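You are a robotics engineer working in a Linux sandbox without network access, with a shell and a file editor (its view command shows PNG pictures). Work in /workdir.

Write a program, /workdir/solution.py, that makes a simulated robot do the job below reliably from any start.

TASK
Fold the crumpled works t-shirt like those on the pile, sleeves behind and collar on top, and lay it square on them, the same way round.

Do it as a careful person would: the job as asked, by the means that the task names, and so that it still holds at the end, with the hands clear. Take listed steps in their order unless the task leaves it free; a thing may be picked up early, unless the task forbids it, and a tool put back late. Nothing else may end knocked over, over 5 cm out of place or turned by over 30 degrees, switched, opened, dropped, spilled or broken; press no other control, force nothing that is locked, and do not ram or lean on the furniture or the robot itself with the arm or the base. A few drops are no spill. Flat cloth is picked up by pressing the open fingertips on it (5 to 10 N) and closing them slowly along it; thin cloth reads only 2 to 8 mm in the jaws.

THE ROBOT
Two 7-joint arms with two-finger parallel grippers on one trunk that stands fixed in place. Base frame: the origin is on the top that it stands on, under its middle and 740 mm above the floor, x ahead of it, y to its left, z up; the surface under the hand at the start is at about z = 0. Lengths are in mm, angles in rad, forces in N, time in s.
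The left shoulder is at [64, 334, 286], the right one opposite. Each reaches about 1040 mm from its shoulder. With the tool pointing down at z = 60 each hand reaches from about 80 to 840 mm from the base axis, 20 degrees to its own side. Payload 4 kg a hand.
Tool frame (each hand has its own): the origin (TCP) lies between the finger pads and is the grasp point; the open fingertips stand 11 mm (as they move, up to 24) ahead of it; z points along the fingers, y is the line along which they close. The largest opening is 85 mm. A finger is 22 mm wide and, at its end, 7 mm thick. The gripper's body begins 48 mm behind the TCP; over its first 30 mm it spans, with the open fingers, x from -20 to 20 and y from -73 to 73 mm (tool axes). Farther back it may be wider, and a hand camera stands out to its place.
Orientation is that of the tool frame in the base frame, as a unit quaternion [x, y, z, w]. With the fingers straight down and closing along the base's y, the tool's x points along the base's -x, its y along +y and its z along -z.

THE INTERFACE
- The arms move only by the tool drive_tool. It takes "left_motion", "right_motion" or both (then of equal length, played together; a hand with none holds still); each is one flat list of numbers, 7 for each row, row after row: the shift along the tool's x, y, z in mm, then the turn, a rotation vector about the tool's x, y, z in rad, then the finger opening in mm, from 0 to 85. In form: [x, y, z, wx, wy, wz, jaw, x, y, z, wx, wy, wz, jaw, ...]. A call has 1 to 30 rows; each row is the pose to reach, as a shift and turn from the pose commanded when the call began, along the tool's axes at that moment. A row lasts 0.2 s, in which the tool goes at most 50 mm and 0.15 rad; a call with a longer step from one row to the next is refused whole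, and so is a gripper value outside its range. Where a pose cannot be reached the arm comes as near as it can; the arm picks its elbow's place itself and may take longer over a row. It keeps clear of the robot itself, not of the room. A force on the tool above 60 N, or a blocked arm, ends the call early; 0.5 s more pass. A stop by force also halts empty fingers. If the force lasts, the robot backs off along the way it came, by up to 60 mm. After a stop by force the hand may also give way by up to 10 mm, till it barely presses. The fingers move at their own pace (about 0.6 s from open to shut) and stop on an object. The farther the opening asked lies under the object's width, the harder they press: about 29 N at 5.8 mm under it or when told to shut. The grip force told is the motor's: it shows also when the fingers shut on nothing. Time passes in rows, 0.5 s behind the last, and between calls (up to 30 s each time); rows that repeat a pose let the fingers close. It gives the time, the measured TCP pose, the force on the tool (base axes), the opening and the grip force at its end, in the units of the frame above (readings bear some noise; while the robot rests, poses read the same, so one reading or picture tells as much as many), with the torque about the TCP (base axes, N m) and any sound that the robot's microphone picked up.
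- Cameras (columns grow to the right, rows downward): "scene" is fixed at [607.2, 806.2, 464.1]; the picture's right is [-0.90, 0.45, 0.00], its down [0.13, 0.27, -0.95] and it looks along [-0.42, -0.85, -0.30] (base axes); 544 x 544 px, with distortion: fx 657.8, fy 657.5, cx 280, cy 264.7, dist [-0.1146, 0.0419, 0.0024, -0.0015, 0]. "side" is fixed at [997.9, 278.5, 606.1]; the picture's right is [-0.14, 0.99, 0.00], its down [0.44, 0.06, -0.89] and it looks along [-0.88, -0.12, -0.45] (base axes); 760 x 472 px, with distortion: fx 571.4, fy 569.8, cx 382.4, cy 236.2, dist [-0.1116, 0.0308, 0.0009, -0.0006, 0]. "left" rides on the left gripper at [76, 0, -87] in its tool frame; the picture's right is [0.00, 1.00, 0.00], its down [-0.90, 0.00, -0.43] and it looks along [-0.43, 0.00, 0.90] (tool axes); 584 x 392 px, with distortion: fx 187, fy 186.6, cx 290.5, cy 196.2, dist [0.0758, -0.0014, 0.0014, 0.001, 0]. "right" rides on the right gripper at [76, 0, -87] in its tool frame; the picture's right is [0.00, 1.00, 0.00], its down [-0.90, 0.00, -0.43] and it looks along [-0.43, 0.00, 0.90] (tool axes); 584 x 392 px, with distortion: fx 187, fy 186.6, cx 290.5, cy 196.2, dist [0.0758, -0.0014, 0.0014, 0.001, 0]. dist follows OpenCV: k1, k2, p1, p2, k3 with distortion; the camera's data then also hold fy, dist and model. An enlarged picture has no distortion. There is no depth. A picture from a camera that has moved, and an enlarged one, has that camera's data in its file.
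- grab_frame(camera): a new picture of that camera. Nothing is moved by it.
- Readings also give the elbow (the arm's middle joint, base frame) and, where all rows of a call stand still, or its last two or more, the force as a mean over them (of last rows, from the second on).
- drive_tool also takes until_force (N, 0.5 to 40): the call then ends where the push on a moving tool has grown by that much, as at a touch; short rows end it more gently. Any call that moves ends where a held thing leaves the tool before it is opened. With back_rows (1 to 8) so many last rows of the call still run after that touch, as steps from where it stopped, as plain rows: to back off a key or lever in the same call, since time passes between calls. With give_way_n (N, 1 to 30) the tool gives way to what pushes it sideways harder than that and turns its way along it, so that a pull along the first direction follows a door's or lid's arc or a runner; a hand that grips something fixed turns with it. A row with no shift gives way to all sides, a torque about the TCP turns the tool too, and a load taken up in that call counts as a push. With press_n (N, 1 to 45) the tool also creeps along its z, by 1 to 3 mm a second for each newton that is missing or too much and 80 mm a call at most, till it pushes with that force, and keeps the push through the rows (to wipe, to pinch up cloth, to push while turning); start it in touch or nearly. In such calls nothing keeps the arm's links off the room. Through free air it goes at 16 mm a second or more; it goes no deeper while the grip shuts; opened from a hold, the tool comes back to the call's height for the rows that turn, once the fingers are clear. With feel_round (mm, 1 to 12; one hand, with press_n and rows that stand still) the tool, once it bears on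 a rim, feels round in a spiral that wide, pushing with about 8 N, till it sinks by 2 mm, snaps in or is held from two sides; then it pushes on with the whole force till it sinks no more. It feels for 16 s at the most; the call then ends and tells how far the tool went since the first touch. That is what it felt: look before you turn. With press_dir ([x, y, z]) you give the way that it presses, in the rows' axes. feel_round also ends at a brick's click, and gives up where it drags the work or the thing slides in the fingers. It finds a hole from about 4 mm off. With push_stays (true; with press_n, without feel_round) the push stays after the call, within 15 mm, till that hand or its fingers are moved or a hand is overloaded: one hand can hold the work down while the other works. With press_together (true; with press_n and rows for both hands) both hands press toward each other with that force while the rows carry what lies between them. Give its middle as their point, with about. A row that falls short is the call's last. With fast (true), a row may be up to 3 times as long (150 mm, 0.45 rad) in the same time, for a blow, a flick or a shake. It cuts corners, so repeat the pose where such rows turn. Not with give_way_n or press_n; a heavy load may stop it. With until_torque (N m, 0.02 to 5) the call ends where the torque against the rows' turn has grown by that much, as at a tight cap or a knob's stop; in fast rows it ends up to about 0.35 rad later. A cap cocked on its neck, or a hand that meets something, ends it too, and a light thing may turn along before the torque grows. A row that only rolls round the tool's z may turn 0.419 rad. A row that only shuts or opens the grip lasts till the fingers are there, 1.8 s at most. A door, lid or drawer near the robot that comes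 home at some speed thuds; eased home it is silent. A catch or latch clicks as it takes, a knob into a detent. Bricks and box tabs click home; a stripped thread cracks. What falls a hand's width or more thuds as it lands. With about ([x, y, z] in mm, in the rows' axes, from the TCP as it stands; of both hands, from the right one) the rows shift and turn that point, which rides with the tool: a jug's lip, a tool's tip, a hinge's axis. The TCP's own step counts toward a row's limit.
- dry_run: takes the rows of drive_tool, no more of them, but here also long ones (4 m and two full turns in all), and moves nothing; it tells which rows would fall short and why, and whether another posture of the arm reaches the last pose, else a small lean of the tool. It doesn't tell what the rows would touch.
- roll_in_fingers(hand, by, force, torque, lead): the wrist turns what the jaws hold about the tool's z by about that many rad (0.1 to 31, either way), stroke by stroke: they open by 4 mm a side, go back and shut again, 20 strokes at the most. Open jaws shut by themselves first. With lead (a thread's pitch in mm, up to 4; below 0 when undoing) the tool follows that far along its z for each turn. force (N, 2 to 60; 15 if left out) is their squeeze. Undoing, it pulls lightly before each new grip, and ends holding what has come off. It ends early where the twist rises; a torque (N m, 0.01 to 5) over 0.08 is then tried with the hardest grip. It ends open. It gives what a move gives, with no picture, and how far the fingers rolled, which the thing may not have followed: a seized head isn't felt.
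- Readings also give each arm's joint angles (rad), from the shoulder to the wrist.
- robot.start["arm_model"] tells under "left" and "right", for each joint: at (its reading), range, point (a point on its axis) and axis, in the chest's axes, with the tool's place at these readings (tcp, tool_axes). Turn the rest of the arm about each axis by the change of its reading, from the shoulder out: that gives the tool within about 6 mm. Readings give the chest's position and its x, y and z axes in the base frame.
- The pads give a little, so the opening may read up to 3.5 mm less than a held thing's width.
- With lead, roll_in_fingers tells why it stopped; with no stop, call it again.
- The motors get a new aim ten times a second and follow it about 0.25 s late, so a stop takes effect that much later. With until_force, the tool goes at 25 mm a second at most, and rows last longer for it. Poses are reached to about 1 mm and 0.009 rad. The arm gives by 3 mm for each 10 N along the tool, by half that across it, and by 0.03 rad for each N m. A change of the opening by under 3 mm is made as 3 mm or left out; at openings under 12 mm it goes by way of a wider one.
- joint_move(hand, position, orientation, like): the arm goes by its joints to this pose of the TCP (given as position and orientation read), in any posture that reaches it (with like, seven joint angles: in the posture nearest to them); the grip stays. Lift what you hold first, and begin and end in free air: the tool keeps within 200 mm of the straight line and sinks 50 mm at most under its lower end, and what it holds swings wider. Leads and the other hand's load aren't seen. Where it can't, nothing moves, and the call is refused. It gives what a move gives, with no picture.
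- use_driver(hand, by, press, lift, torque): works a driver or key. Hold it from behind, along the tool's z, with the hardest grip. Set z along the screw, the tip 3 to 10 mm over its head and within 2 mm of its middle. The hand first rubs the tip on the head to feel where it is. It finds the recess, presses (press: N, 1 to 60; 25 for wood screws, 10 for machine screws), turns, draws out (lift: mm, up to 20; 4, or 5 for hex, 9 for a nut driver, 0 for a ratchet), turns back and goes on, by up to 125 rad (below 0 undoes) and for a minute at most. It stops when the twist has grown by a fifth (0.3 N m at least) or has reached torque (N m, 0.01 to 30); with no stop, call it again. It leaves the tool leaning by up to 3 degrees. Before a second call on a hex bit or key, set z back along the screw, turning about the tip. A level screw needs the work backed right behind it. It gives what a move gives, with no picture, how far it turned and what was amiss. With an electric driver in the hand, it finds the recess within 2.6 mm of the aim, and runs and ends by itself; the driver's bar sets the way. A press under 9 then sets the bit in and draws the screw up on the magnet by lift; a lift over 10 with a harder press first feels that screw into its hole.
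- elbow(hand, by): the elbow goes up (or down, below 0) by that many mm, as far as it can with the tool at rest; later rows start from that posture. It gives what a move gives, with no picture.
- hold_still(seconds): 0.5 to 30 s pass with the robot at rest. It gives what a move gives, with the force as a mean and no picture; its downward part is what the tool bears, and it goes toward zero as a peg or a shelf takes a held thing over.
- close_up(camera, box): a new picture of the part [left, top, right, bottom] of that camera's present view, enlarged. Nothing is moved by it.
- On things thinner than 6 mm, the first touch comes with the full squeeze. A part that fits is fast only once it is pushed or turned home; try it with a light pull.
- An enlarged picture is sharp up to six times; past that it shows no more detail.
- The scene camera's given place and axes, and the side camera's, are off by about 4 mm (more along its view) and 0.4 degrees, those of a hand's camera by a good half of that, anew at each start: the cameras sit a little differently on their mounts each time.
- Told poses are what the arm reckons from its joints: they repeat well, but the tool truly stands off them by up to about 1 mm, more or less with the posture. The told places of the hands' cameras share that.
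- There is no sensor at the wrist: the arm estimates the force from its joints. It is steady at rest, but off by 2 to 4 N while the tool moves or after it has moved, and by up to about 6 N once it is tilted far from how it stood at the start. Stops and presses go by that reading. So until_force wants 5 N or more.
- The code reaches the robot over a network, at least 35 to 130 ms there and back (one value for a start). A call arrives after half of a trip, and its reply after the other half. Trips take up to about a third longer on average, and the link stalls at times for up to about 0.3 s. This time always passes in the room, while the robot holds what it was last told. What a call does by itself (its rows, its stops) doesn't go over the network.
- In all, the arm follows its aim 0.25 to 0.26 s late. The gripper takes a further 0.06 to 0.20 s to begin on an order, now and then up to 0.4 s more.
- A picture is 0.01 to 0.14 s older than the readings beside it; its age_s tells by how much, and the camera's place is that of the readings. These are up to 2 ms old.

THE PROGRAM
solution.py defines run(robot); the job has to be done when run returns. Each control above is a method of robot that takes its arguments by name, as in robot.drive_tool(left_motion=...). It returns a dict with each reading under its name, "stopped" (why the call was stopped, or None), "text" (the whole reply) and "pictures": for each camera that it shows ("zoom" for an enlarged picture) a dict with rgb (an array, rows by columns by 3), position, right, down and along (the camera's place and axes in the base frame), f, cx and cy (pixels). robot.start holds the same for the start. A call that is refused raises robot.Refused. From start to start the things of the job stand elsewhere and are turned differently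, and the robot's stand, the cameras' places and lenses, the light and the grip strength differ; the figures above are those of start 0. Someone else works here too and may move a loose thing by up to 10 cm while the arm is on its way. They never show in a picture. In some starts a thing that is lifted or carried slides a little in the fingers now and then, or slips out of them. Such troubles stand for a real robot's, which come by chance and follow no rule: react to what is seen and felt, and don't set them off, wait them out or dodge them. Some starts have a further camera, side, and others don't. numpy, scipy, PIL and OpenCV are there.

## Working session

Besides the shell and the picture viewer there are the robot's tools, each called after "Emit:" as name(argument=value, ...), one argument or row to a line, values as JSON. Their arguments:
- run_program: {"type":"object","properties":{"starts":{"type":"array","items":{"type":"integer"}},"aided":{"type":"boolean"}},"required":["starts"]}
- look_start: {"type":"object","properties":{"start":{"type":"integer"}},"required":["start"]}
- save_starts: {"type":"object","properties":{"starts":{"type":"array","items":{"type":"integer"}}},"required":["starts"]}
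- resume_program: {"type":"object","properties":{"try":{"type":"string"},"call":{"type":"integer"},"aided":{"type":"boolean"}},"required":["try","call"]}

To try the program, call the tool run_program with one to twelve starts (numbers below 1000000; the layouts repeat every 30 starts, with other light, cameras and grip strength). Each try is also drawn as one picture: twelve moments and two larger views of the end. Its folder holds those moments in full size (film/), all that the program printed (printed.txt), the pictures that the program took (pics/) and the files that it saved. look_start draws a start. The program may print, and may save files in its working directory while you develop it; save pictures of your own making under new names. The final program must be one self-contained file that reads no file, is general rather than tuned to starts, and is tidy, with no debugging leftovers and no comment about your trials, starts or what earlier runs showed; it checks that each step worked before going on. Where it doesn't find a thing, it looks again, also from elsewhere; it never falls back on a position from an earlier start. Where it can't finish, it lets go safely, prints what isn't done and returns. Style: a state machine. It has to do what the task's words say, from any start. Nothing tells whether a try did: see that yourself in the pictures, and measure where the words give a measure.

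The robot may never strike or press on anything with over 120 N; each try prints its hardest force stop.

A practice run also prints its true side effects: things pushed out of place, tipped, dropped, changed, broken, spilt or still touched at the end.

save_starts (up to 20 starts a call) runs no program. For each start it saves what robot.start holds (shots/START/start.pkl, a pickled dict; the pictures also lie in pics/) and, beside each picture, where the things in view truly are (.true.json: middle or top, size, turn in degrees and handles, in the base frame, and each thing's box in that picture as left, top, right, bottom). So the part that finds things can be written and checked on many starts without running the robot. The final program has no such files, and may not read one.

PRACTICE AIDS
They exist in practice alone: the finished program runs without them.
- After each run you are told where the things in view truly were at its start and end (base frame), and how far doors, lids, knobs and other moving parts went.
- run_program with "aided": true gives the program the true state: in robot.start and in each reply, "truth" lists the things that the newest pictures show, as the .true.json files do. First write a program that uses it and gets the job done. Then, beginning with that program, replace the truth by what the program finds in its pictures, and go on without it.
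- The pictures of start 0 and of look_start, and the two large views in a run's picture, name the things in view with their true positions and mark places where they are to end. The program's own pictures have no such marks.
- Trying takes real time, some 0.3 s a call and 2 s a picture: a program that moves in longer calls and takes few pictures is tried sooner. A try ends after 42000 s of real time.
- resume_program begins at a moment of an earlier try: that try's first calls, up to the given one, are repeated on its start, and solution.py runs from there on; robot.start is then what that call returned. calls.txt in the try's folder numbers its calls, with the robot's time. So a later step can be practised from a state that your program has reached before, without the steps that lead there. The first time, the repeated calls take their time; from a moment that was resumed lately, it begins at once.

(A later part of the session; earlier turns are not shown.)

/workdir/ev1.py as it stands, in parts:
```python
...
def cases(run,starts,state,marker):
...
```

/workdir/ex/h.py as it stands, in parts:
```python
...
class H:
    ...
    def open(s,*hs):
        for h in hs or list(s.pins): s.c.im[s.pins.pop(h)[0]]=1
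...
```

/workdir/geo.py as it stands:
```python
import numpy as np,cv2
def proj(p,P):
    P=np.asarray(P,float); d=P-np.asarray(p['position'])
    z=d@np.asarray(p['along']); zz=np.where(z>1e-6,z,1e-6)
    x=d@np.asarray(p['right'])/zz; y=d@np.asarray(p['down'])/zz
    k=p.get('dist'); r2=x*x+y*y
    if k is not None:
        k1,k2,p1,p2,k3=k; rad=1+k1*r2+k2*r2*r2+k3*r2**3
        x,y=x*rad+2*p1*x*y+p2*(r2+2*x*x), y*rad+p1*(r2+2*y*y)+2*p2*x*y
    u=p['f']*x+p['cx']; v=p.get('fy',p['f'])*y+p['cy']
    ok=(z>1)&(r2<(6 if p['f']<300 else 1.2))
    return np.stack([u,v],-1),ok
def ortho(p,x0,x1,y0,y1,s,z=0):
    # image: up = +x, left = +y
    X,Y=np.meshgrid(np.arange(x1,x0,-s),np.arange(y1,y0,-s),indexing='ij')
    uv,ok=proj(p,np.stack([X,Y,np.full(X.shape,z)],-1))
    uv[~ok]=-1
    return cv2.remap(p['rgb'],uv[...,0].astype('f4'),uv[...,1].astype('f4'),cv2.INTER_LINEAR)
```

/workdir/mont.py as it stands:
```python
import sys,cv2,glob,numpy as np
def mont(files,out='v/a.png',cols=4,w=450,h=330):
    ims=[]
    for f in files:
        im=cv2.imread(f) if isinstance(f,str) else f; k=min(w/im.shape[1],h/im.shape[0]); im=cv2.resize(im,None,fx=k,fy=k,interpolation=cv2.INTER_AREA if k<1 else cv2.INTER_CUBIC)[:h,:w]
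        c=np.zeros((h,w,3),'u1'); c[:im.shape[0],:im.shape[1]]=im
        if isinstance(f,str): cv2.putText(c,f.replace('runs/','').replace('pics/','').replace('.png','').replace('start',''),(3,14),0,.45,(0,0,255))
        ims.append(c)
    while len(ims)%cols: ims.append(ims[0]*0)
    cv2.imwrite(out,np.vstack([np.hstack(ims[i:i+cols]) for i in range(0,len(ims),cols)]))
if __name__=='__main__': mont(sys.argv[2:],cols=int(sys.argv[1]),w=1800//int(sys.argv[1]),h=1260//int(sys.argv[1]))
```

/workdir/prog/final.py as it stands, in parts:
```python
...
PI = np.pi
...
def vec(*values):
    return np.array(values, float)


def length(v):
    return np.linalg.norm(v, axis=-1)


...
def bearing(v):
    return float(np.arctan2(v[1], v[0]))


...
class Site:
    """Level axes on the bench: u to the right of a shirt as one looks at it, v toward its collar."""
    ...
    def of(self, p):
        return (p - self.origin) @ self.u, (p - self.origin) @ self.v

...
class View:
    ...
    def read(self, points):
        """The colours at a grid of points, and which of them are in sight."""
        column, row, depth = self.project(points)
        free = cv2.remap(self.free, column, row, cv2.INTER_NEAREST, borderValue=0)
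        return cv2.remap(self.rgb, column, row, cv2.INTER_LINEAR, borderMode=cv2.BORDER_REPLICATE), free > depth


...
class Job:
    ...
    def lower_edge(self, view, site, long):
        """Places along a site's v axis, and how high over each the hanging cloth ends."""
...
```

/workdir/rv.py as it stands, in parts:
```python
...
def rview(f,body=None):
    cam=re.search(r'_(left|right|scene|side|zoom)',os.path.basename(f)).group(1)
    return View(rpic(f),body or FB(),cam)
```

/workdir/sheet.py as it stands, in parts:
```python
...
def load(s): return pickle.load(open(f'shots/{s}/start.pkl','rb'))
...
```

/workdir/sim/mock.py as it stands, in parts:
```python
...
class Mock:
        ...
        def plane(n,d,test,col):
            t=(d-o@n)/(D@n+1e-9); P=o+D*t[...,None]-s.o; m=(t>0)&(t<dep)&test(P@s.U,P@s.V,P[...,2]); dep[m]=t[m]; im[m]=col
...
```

View /workdir/runs/014_start44/film.png

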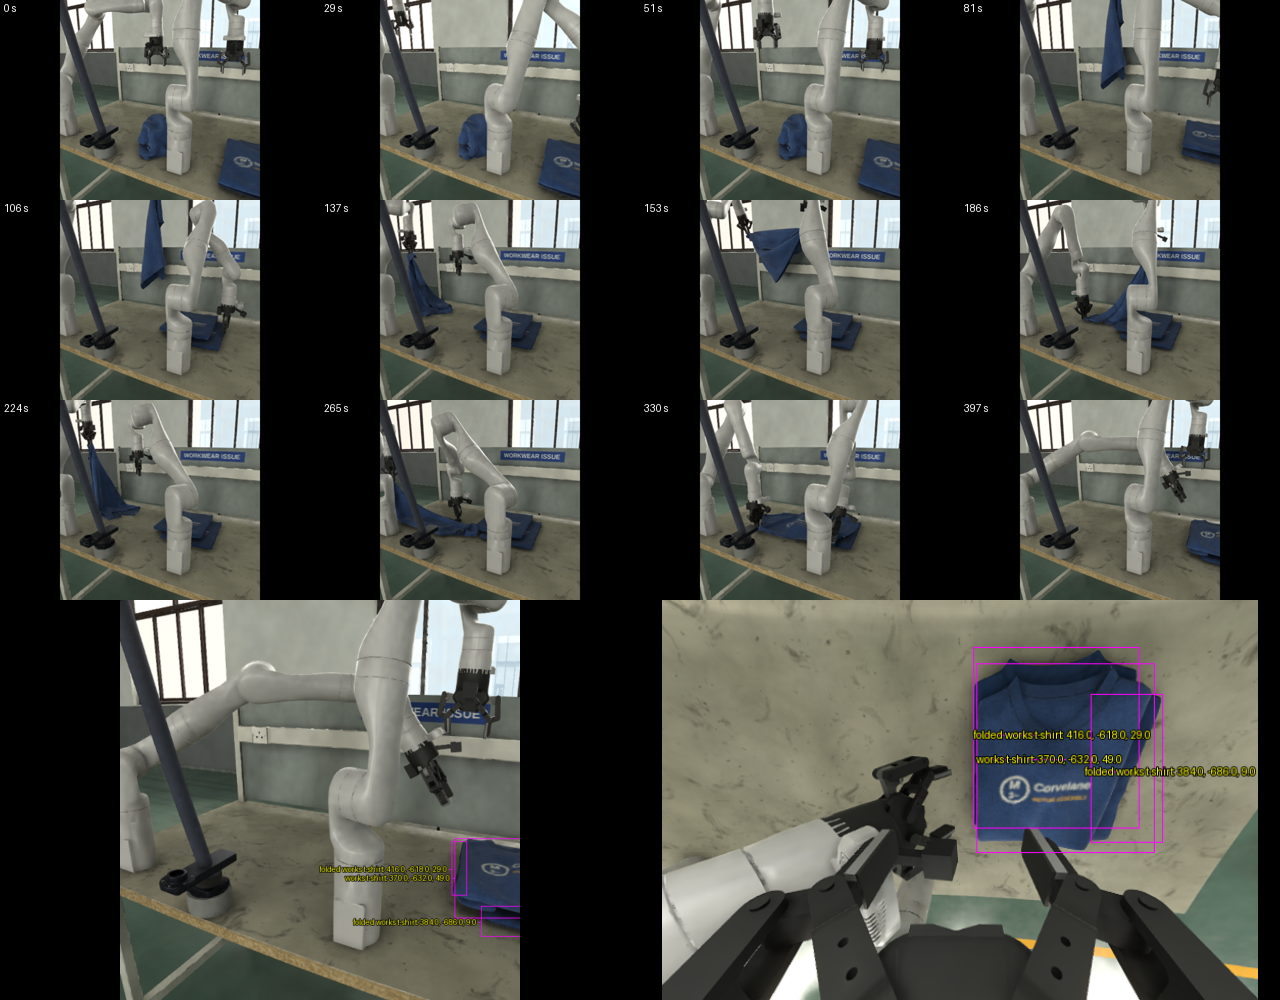

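```bash
cd /workdir && grep TRUTH runs/014_start68/log.txt | tail -1; python3 - <<'E'
import json,glob
f=sorted(glob.glob('/workdir/runs/014_start68/pics/*.json'))[-3:]; print(f)
t=json.load(open(sorted(glob.glob('/workdir/shots/7/pics/*scene*.true.json'))[0])); print(t)
E
python3 - <<'E'
import re,glob,numpy as np
# smallest wrist bend per state
from collections import defaultdict
M=defaultdict(list)
for f in glob.glob('/workdir/runs/014_start*/log.txt'):
    s=f.split('start')[1][:2]
    for l in open(f):
        if l.startswith('== '): st=l.split()[1]
        for m in re.finditer(r'q\[(.*?)\]',l):
            q=np.array(m.group(1).split(','),float)
            if abs(q[5])<0.45: M[st].append((s,q[5]))
print({k:[(a,float(b)) for a,b in v] for k,v in M.items()})
E
```

```text
  TRUTH {'s': {'name': 'works t-shirt', 'centre': [544.0, 337.0, 51.0], 'corners': [[330.0, 346.0, 40.0], [558.0, 132.0, 61.0], [748.0, 327.0, 79.0], [521.0, 547.0, 59.0]], 'top_z': 83.0, 'own_corners': [[385.0, 405.0, 41.0], [452.0, 454.0, 41.0], [480.0, 332.0, 40.0], [549.0, 401.0, 48.0]], 'lies_open': 0.28, 'neck': [410.0, 454.0, 42.0]}, 'p': {'name': 'folded works t-shirt', 'centre': [530.0, 356.0, 29.0], 'size': [286.0, 372.0, 20.0], 'yaw': 46.0, 'tilt': 0, 'foot_top_z': [20.0, 39.0]}}
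['/workdir/runs/014_start68/pics/124_side.json', '/workdir/runs/014_start68/pics/127_side.json', '/workdir/runs/014_start68/pics/132_left.json']
{'time_s': 0.0, 'things': [{'name': 'works t-shirt', 'centre': [191.0, 38.0, 45.0], 'corners': [[89.0, -3.0, 1.0], [209.0, -121.0, 2.0], [337.0, 57.0, 1.0], [170.0, 139.0, 90.0]], 'top_z': 133.0, 'own_corners': [[180.0, 42.0, 55.0], [185.0, -48.0, 1.0], [172.0, 19.0, 1.0], [315.0, 14.0, 1.0]], 'lies_open': 0.13, 'neck': [228.0, 26.0, 4.0], 'box': [241, 325, 420, 456]}, {'name': 'folded works t-shirt', 'centre': [530.0, 356.0, 29.0], 'size': [286.0, 372.0, 20.0], 'yaw': 46.0, 'tilt': 0, 'foot_top_z': [20.0, 39.0], 'box': [243, 490, 562, 551]}, {'name': 'folded works t-shirt', 'centre': [522.0, 373.0, 9.0], 'size': [286.0, 372.0, 20.0], 'yaw': 44.0, 'tilt': 0, 'foot_top_z': [-4.0, 22.0]}]}
{'take_lowest': [('61', 0.4), ('61', 0.4), ('61', 0.4), ('68', 0.4), ('68', 0.4), ('71', 0.4), ('71', 0.4), ('71', 0.4), ('71', 0.4), ('71', 0.4), ('46', 0.4), ('46', 0.3), ('46', 0.3), ('46', 0.4), ('46', 0.4), ('46', 0.4), ('69', 0.4), ('69', 0.4), ('69', 0.4), ('72', 0.4), ('72', 0.4), ('72', 0.4), ('44', 0.4), ('44', 0.3), ('44', 0.4), ('83', 0.4), ('83', 0.4), ('83', 0.4), ('60', 0.4), ('67', 0.4), ('67', 0.4), ('67', 0.4)], 'fold_sides': [('61', 0.3), ('61', 0.3), ('61', 0.3), ('61', 0.2), ('61', 0.1), ('61', 0.2), ('61', 0.1), ('61', 0.2), ('68', 0.3), ('68', 0.2), ('68', 0.2), ('68', 0.1), ('68', 0.1), ('68', 0.1), ('71', 0.3), ('71', 0.2), ('71', 0.2), ('71', 0.4), ('71', 0.1), ('71', 0.4), ('71', 0.1), ('71', 0.2), ('62', 0.3), ('62', 0.3), ('62', 0.3), ('62', 0.1), ('62', 0.1), ('62', 0.1), ('69', 0.4), ('69', 0.4), ('69', 0.4), ('69', 0.1), ('69', 0.1), ('69', 0.2), ('72', 0.3), ('72', 0.2), ('72', 0.2), ('72', 0.1), ('72', 0.1), ('72',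 0.1), ('44', 0.4), ('44', 0.4), ('83', 0.3), ('83', 0.2), ('83', 0.3), ('83', -0.1), ('83', -0.1), ('83', -0.1), ('60', 0.3), ('60', 0.3), ('60', 0.3), ('60', 0.4), ('60', 0.2), ('60', 0.4), ('60', 0.2), ('60', 0.2), ('67', 0.3), ('67', 0.2), ('67', 0.2), ('67', 0.4), ('67', 0.1), ('67', 0.4), ('67', 0.1), ('67', 0.1)], 'return_pile': [('61', 0.2), ('61', -0.0), ('61', 0.1), ('62', 0.1), ('62', 0.0), ('44', 0.0), ('44', 0.1), ('44', 0.3), ('60', 0.1), ('60', -0.0)], 'place_pile': [('46', 0.4), ('46', 0.4), ('40', 0.3), ('40', 0.4), ('44', 0.4), ('44', 0.4)], 'take_sleeve': [('46', 0.2), ('46', 0.2), ('46', 0.2), ('40', 0.4), ('40', 0.4), ('60', 0.4), ('60', 0.4)], 'pick_up': [('69', 0.4), ('69', 0.4), ('69', 0.4)], 'spread': [('44', -0.2), ('44', -0.2), ('83', 0.2), ('83', 0.2)], 'fold_across': [('44', 0.3), ('44', 0.3)]}
```

```bash
cd /workdir && python3 hf.py 014 | cut -c1-260
```

```text
44 T-lay H [[-201, -285], [228, -293]] N [17, 84] M [-188, 39] [218, 20] | half: H [[-340, 58], [126, 54]] S [[168, -29], [-433, -45]] neck [-119, 84] pinch [-254, -225] [-255, -7]
60 T-lay H [[-236, -122], [177, -178]] N [-22, 142] M [-216, 117] [193, 82] | half: H [[-360, 73], [94, 87]] S [[118, 14], [-363, 1]] neck [-148, 133] pinch [-279, -199] [-284, 19]
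61 T-lay H [[-240, -173], [196, -160]] N [-24, 164] M [-228, 124] [194, 102] | half: H [[-335, 27], [96, 87]] S [[119, 17], [-397, -50]] neck [-148, 130] pinch [-286, -196] [-287, 22]
62 T-lay H [[-260, -166], [167, -188]] N [-28, 162] M [-228, 135] [178, 86] | half: H [[-343, 72], [75, 88]] S [[117, 42], [-349, 19]] neck [-147, 136] pinch [-276, -194] [-274, 24]
67 T-lay H [[-231, -118], [175, -157]] N [-40, 156] M [-223, 118] [182, 81] | half: H [[-400, 78], [54, 85]] S [[101, 10], [-424, 16]] neck [-177, 127] pinch [-323, -191] [-324, 27]
68 T-lay H [[-256, -170], [162, -182]] N [-34, 142] M [-228, 127] [176, 84] | half: H [[-365, 93], [93, 119]] S [[123, -4], [-423, -37]] neck [-154, 119] pinch [-275, -189] [-276, 29]
69 T-lay H [[-239, -93], [157, -151]] N [-56, 196] M [-282, -193] [-283, 25] | half: H [[-376, 57], [87, 109]] S [[120, 13], [-369, 25]] neck [-153, 117] pinch [-111, 98] [-545, 183]
71 T-lay H [[-234, -143], [148, -179]] N [-30, 136] M [-274, -22] [-561, 133] | half: H [[-402, 92], [49, 110]] S [[64, 0], [-458, -32]] neck [-178, 115] pinch [-450, -6] [-561, 133]
72 T-lay H [[-251, -165], [163, -175]] N [-32, 146] M [-226, 123] [186, 82] | half: H [[-355, 71], [90, 88]] S [[119, 38], [-389, -32]] neck [-157, 131] pinch [-293, -195] [-295, 23]
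83 T-lay H [[-206, -158], [184, -169]] N [-58, 195] M [-238, 128] [178, 150] | half: H [[-359, 30], [70, 96]] S [[124, -6], [-393, 13]] neck [-139, 134] pinch [-272, -190] [-272, 28]
```

View /workdir/v/b.png

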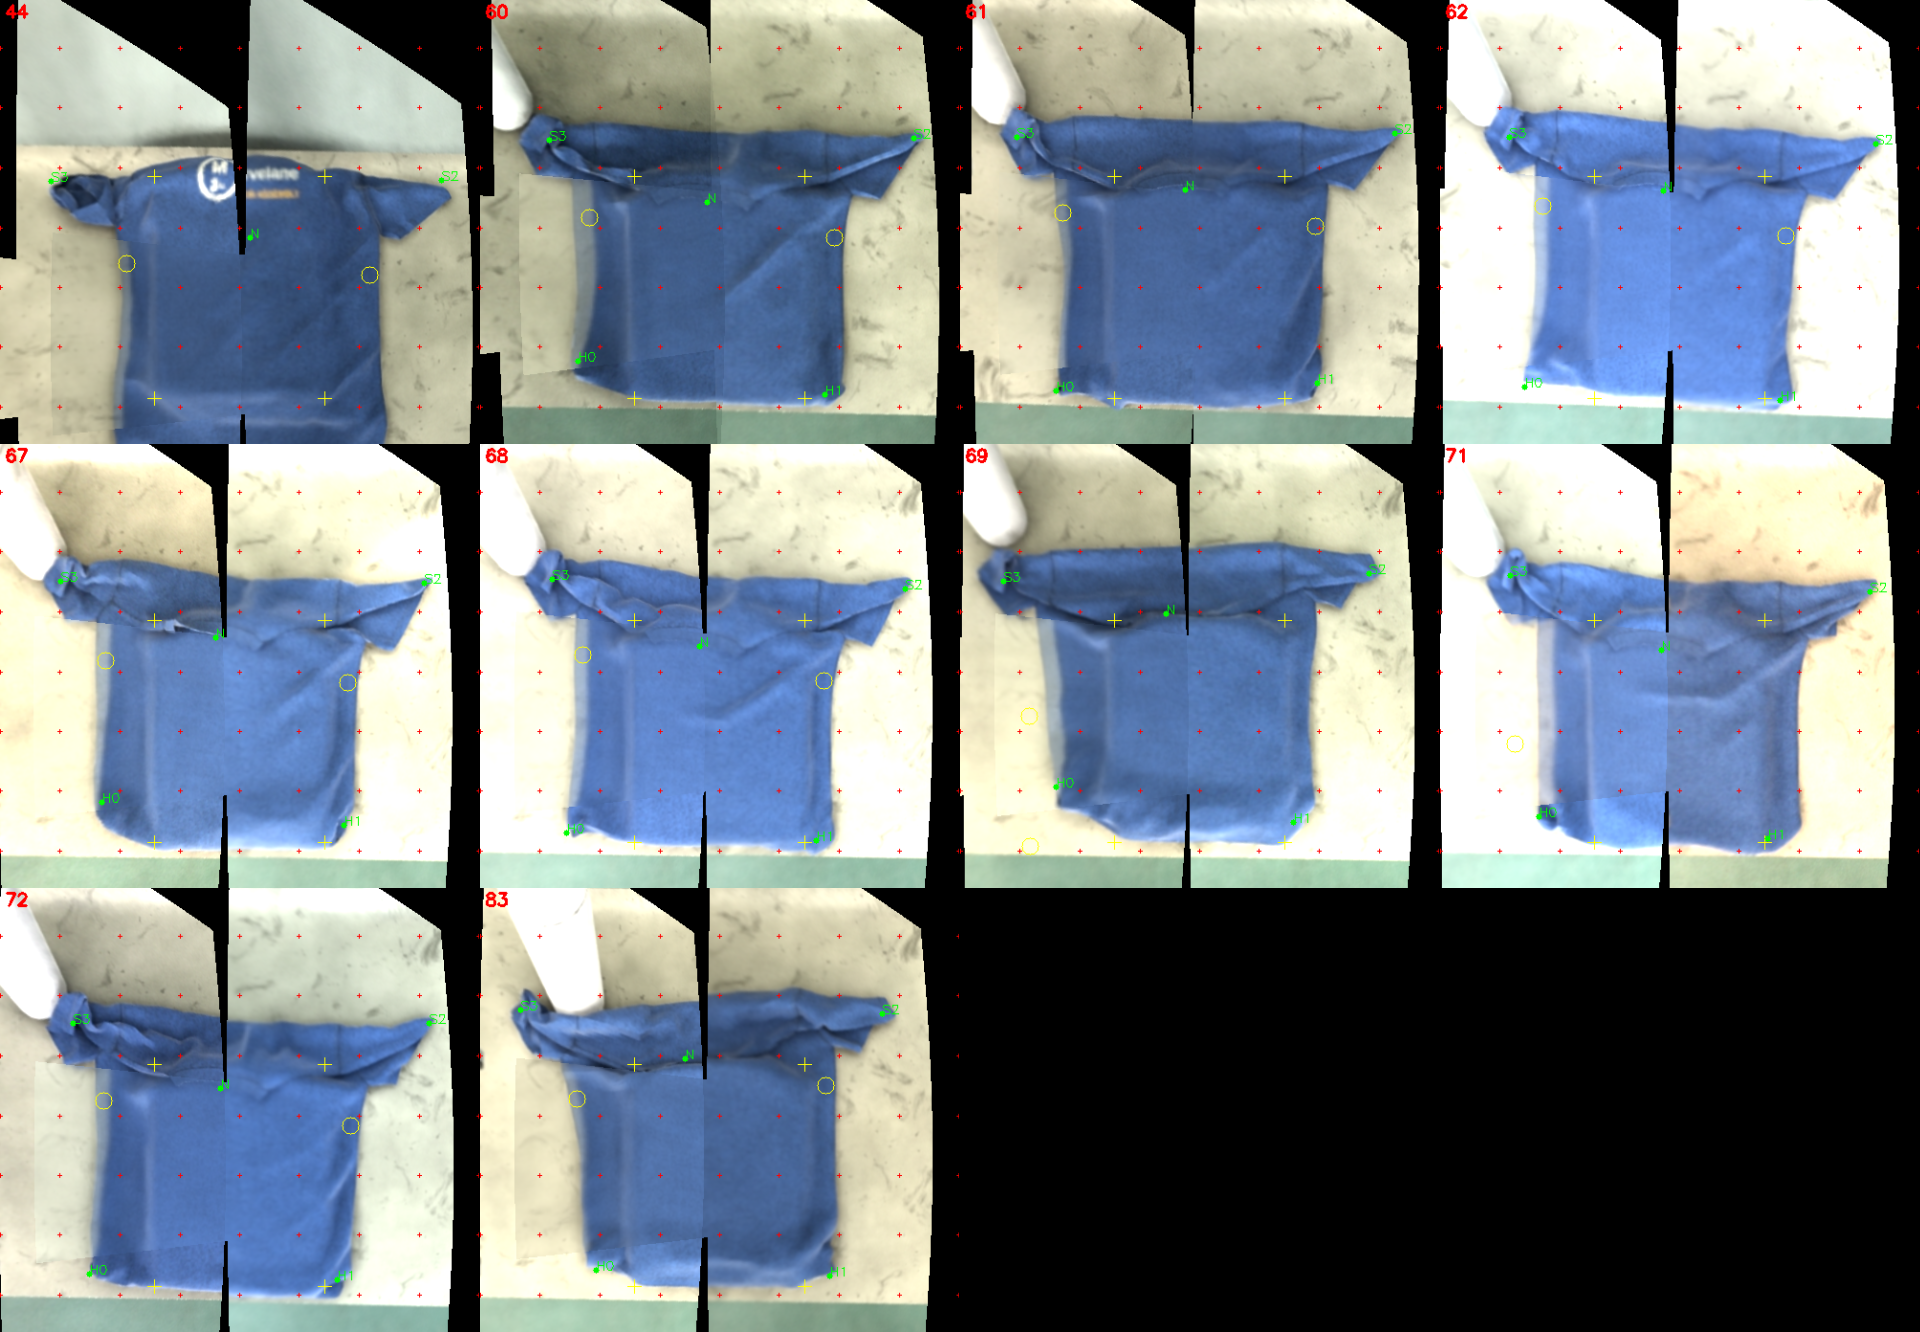

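View /workdir/v/a.png

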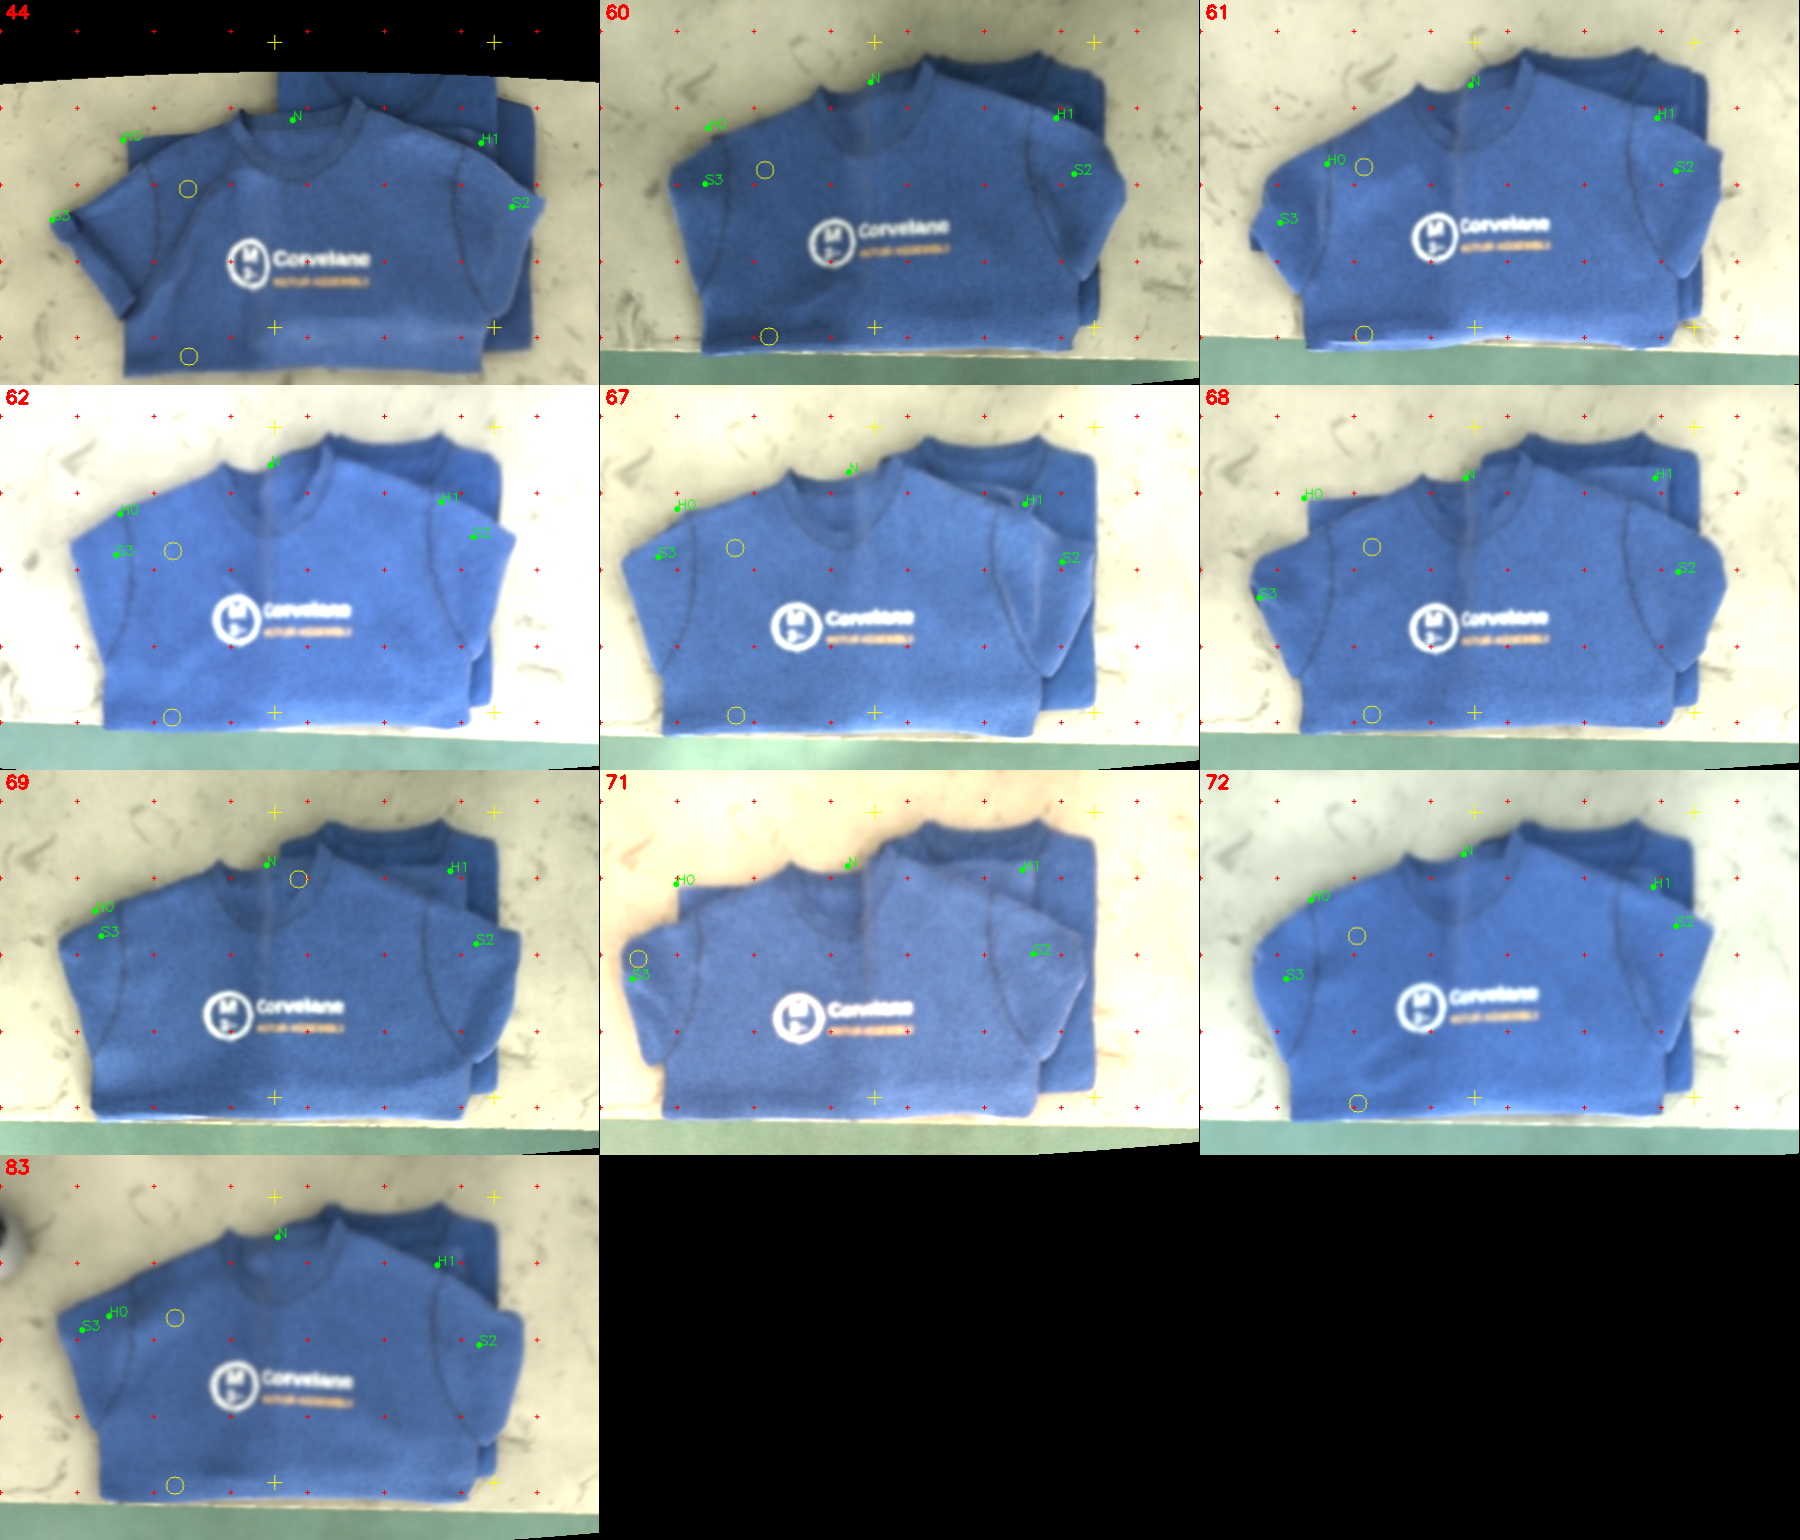

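```bash
cd /workdir && cat tj.py
python3 - <<'E'
import pickle,json,glob,numpy as np,re
exec(open('prog/final.py').read())
for s in (7,23,10,14,25,28,16,29,20):
    T=[t for f in glob.glob(f'shots/{s}/pics/*.true.json') for t in json.load(open(f))['things']]
    p=[t for t in T if t['name'].startswith('folded') and t['centre'][2]>20]; sh=[t for t in T if t['name']=='works t-shirt']
    if not p: print(s,'no pile in view'); continue
    site=Site(vec(*p[0]['centre']),np.radians(p[0]['yaw'])); f=lambda q:np.round(site.of(vec(*q))).astype(int).tolist()
    print(s,'pile',p[0]['centre'],p[0]['yaw'],'base',f((0,0,0)),'L',f((64,334,0)),'R',f((64,-334,0)),'mast top',f((-185,0,0)),'heap',f(sh[0]['centre']),'S3',f(sh[0]['own_corners'][3]))
E
```

```text
import sys,runpy,numpy as np,sheet
np.set_printoptions(precision=2,suppress=True,linewidth=200)
G=runpy.run_path('prog/final.py'); globals().update({k:v for k,v in G.items() if not k.startswith('__')})
sys.path.insert(0,'sim'); from mock import PILE
class R:
    Refused=Exception
def mkjob(start,station=True):
    r=R(); r.start=sheet.load(start); j=Job(r); x,y,a=PILE[start%30]; j.home=Pile(Site(vec(x,y,0),np.radians(a+1)),278,360,39)
    j.bench=Bench.__new__(Bench); j.bench.site=Site(vec(x,y,0),np.radians(a)); j.bench.front,j.bench.back=-227,523
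    j.pile=j.home.shifted(0,0)
    if station and j.plan(): j.pile=j.station
    return j
7 pile [530.0, 356.0, 29.0] 46.0 base [-624, 134] L [-340, 320] R [-820, -144] mast top [-753, 267] heap [-464, 23] S3 [-395, -83]
23 pile [459.0, 285.0, 29.0] 46.0 base [-524, 132] L [-239, 318] R [-720, -146] mast top [-652, 265] heap [-422, -57] S3 [-343, -156]
10 pile [127.0, -576.0, 29.0] -89.0 base [-578, -117] L [-911, -47] R [-243, -59] mast top [-581, -302] heap [-440, 34] S3 [-325, -19]
14 pile [177.0, -626.0, 29.0] -89.0 base [-629, -166] L [-962, -96] R [-294, -108] mast top [-632, -351] heap [-439, 25] S3 [-327, -32]
25 pile [177.0, -626.0, 29.0] -89.0 base [-629, -166] L [-962, -96] R [-294, -108] mast top [-632, -351] heap [-492, 34] S3 [-455, -87]
28 pile [177.0, -626.0, 29.0] -89.0 base [-629, -166] L [-962, -96] R [-294, -108] mast top [-632, -351] heap [-491, 6] S3 [-390, -71]
16 pile [426.0, -459.0, 29.0] -44.0 base [-625, 34] L [-811, 319] R [-347, -162] mast top [-758, -94] heap [-396, 43] S3 [-303, -41]
29 pile [123.0, 626.0, 29.0] 91.0 base [-624, 134] L [-291, 64] R [-959, 76] mast top [-621, 319] heap [-501, -12] S3 [-446, -126]
20 no pile in view
```

Emit:
look_start(
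  start=29,
)

```text
time: 0.0
left_position: [392.8, 488.3, 349.3]
left_orientation: [0.002, 1.0, -0.001, -0.001]
left_ft_force: [0.0, 0.0, 0.0]
left_ft_torque: [0.0, 0.0, 0.0]
left_width: 85.1
left_grasp_force: 0.1
left_joint angles: [0.017, 0.14, 0.548, 1.588, -0.073, 1.436, -2.601]
left_elbow: [121.9, 335.0, 702.0]
right_position: [373.2, 43.1, 279.1]
right_orientation: [0.001, 1.0, 0.0, 0.0]
right_ft_force: [0.0, 0.0, 0.0]
right_ft_torque: [0.0, 0.0, 0.0]
right_width: 85.1
right_grasp_force: 0.1
right_joint angles: [0.874, 0.449, 0.009, 1.368, -0.005, 1.325, 2.276]
right_elbow: [181.0, -193.9, 664.8]
chest position: [-0.1, 0.1, 285.9]
chest axes: [[1.0, -0.0004, 0.0], [0.0004, 1.0, 0.0], [0.0, 0.0, 1.0]]
pictures: runs/015_start29/pics/000_scene.png, runs/015_start29/pics/000_right.png, runs/015_start29/pics/000_left.png, runs/015_start29/pics/000_side.png
```

```bash
cd /workdir && python3 - <<'E'
import cv2,glob
from mont import mont
ims=[cv2.imread(f) for f in ['runs/015_start29/pics/000_scene.png','runs/015_start29/pics/000_side.png']+sorted(glob.glob('shots/20/pics/*scene*.png'))+sorted(glob.glob('shots/20/pics/*side*.png'))]
mont(ims,cols=2,w=700,h=520)
E
grep -n "PILE *=" -A4 sim/mock.py | cut -c1-400
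```

```text
8:PILE={0:(600,426,45),1:(671,497,45),2:(565,391,45),7:(530,356,45),9:(565,320,45),10:(127,-576,-90),14:(177,-626,-90),16:(426,-459,-45),20:(-356,530,135),23:(459,285,45),26:(494,249,45),29:(123,626,90)}
9-for k,l in {0:(3,17),1:(4,5,6,19,22),2:(21,),7:(8,11,12,13,15,18,24,27),14:(25,28)}.items():
10-    for i in l: PILE[i]=PILE[k]
11-def tipoff(j): return 24-13*(j/85)**2.2
12-def segd(a,b,c,d):
```

View /workdir/v/a.png

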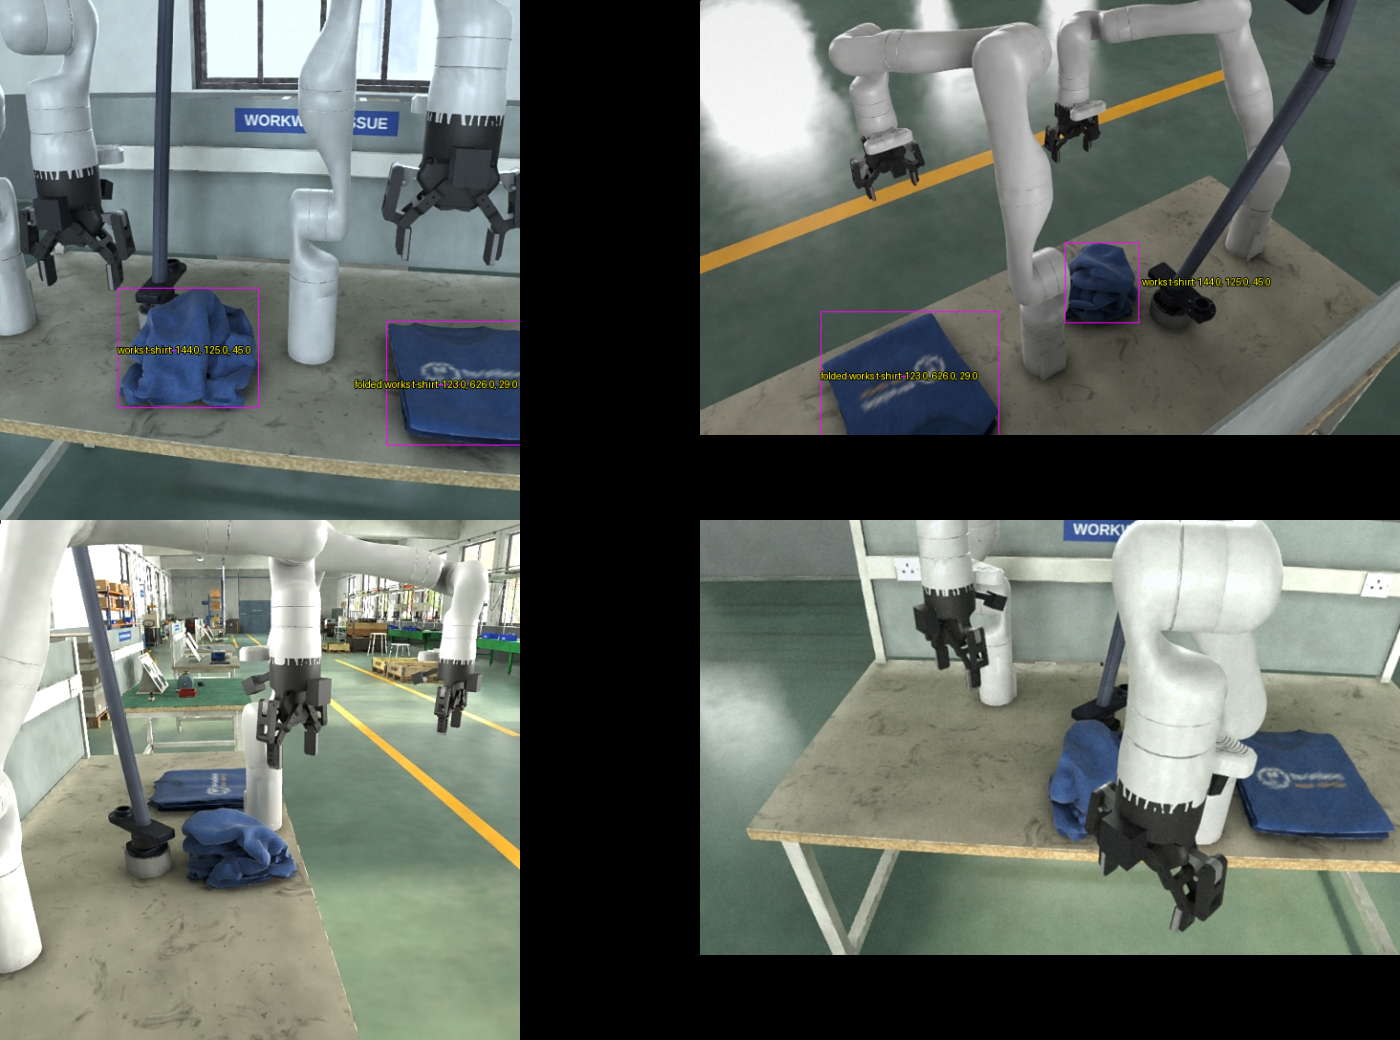

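```bash
cd /workdir && cat ev1.py | head -40; cat rv.py
```

```text
from an import *
class RB(Body):
    def __init__(s,j,T):
        s.arms=j.arms; s.T=T; s.jaw={'left':0,'right':0}
    def rods(s):
        links=[]
        for h in HANDS:
            w=pose(s.T[h[0]],s.arms[h].outward(s.T[h[0]])); ax,el,_,_=s.arms[h].stance(w); links.append(s.arms[h].links(w[:3],ax,el))
        return (*np.concatenate([*links,Body.MAST],axis=1),np.r_[Arm.RADII,Arm.RADII,Body.MAST_RADII])
def cases(run,starts,state,marker):
    for s in starts:
        j=mkjob(s%30); ev=parse(run,s); T={}; last={}; st=None
        for l in open(f'runs/{run}_start{s}/log.txt'):
            if l.startswith('== '):
                st=l.split()[1]; head=l; m=re.search(r'pile=Pile\(\[(.*?)\],(.*?),',l)
                if m: pile=Pile(Site(vec(*nums(m.group(1)),0),np.radians(float(m.group(2)))))
            if l.startswith('  refit') and 'Pile(' in l:
                m=re.search(r'Pile\(\[(.*?)\],(.*?),',l); pile=Pile(Site(vec(*nums(m.group(1)),0),np.radians(float(m.group(2)))))
            T.update(tips(l))
            m=re.match(r'\s+#(\d+) pic (\w+)',l)
            if m: last[m.group(2)]=[e for e in ev if e['call']==int(m.group(1))][0]
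            if st==state and l.startswith(marker): yield s,j,dict(T),dict(last),pile,head
def plane(view,pile,site,long,top):
    z,v=np.mgrid[top:0:-5,-long:long+1:5]; P=site.at(0*v,v,z); c,seen=view.read(P); ok=pile.off_sight(view.place,P)>15
    return z,v,c,seen,ok
if __name__=='__main__':
    ims=[]
    for s,j,T,last,pile,head in cases('011',(7,8,9,12,13,15,18,0,1,23,2),'examine','  lower_edge'):
        e=last['scene']; site=Site((T['l']+T['r'])/2,bearing(T['l']-T['r'])-PI/2); view=rview(e['f'],RB(j,T))
        z,v,c,seen,ok=plane(view,pile,site,420,600); im=np.clip(c*1.4,0,255).astype('u1')[...,::-1].copy(); im[~seen]//=3; im[~ok,2]=160
        im=cv2.resize(im,None,fx=2,fy=2); tr=[x['tr'] for x in last.values() if x['tr'] and x['call']>=e['call']]
        for nm,p in zip(['H0','H1','S2','S3'],tr[0]['C'] if tr else []):
            q=(int((site.of(p)[1]+420)/2.5),int((600-p[2])/2.5)); cv2.circle(im,q,2,(0,255,0),-1); cv2.putText(im,f'{nm} {site.of(p)[0]:.0f}',q,0,.35,(0,255,0))
        cv2.putText(im,f"{s}.{e['n']} {length(T['l']-T['r']):.0f}",(3,235),0,.5,(0,0,255),2); ims.append(im)
    mont(ims,cols=5,w=338,h=240)
"""real views from run folders"""
import json,cv2,glob,os,re,numpy as np
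from tj import *
class FB:
    jaw={'left':85,'right':85}
    def rods(self): return (np.zeros((0,3)),np.zeros((0,3)),np.zeros(0))
def rpic(f):
    f=f.replace('.png',''); p=json.load(open(f+'.json')); p['rgb']=cv2.imread(f+'.png')[...,::-1].copy(); return p
def rview(f,body=None):
    cam=re.search(r'_(left|right|scene|side|zoom)',os.path.basename(f)).group(1)
    return View(rpic(f),body or FB(),cam)
```

```bash
cd /workdir && cat > ev2.py <<'E'
import sys; from ev1 import *
run=sys.argv[1]; ims=[]
for s,j,T,last,pile,head in cases(run,[int(x) for x in sys.argv[2:]],'examine','  ORACLE'):
    e=last['scene']; site=Site((T['l']+T['r'])/2,bearing(T['l']-T['r'])-PI/2); view=rview(e['f'],RB(j,T)); j.pile=pile
    z,v,c,seen,ok=plane(view,pile,site,420,600); im=np.clip(c*1.4,0,255).astype('u1')[...,::-1].copy(); im[~seen]//=3; im[~ok,2]=160
    im=cv2.resize(im,None,fx=2,fy=2); tr=[x['tr'] for x in last.values() if x['tr'] and x['call']>=e['call']]
    for nm,p in zip(['H0','H1','S2','S3'],tr[0]['C'] if tr else []):
        q=(int((site.of(p)[1]+420)/2.5),int((600-p[2])/2.5)); cv2.circle(im,q,2,(0,255,0),-1); cv2.putText(im,f'{nm} {site.of(p)[0]:.0f}',q,0,.35,(0,255,0))
    vv,edge=j.lower_edge(view,site,380); cv2.polylines(im,[np.c_[(vv+420)/2.5,(600-edge)/2.5].astype(int)],False,(0,255,255))
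    drops=570-edge; low=drops>drops.max()-45; ends=vv[low][[-1,0]]; r=[drops.max()-np.interp(a+50*k,vv,drops) for a,k in zip(ends,(1,-1))]
    cv2.putText(im,f"{s}.{e['n']} {length(T['l']-T['r']):.0f} d{drops.max():.0f} w{np.ptp(vv[low])} r{r[0]:.0f},{r[1]:.0f}",(3,235),0,.5,(0,0,255),2); ims.append(im)
mont(ims,cols=5,w=380,h=270)
E
python3 ev2.py 014 40 44 46 67 68 83 61
```

```text
(no output)
```

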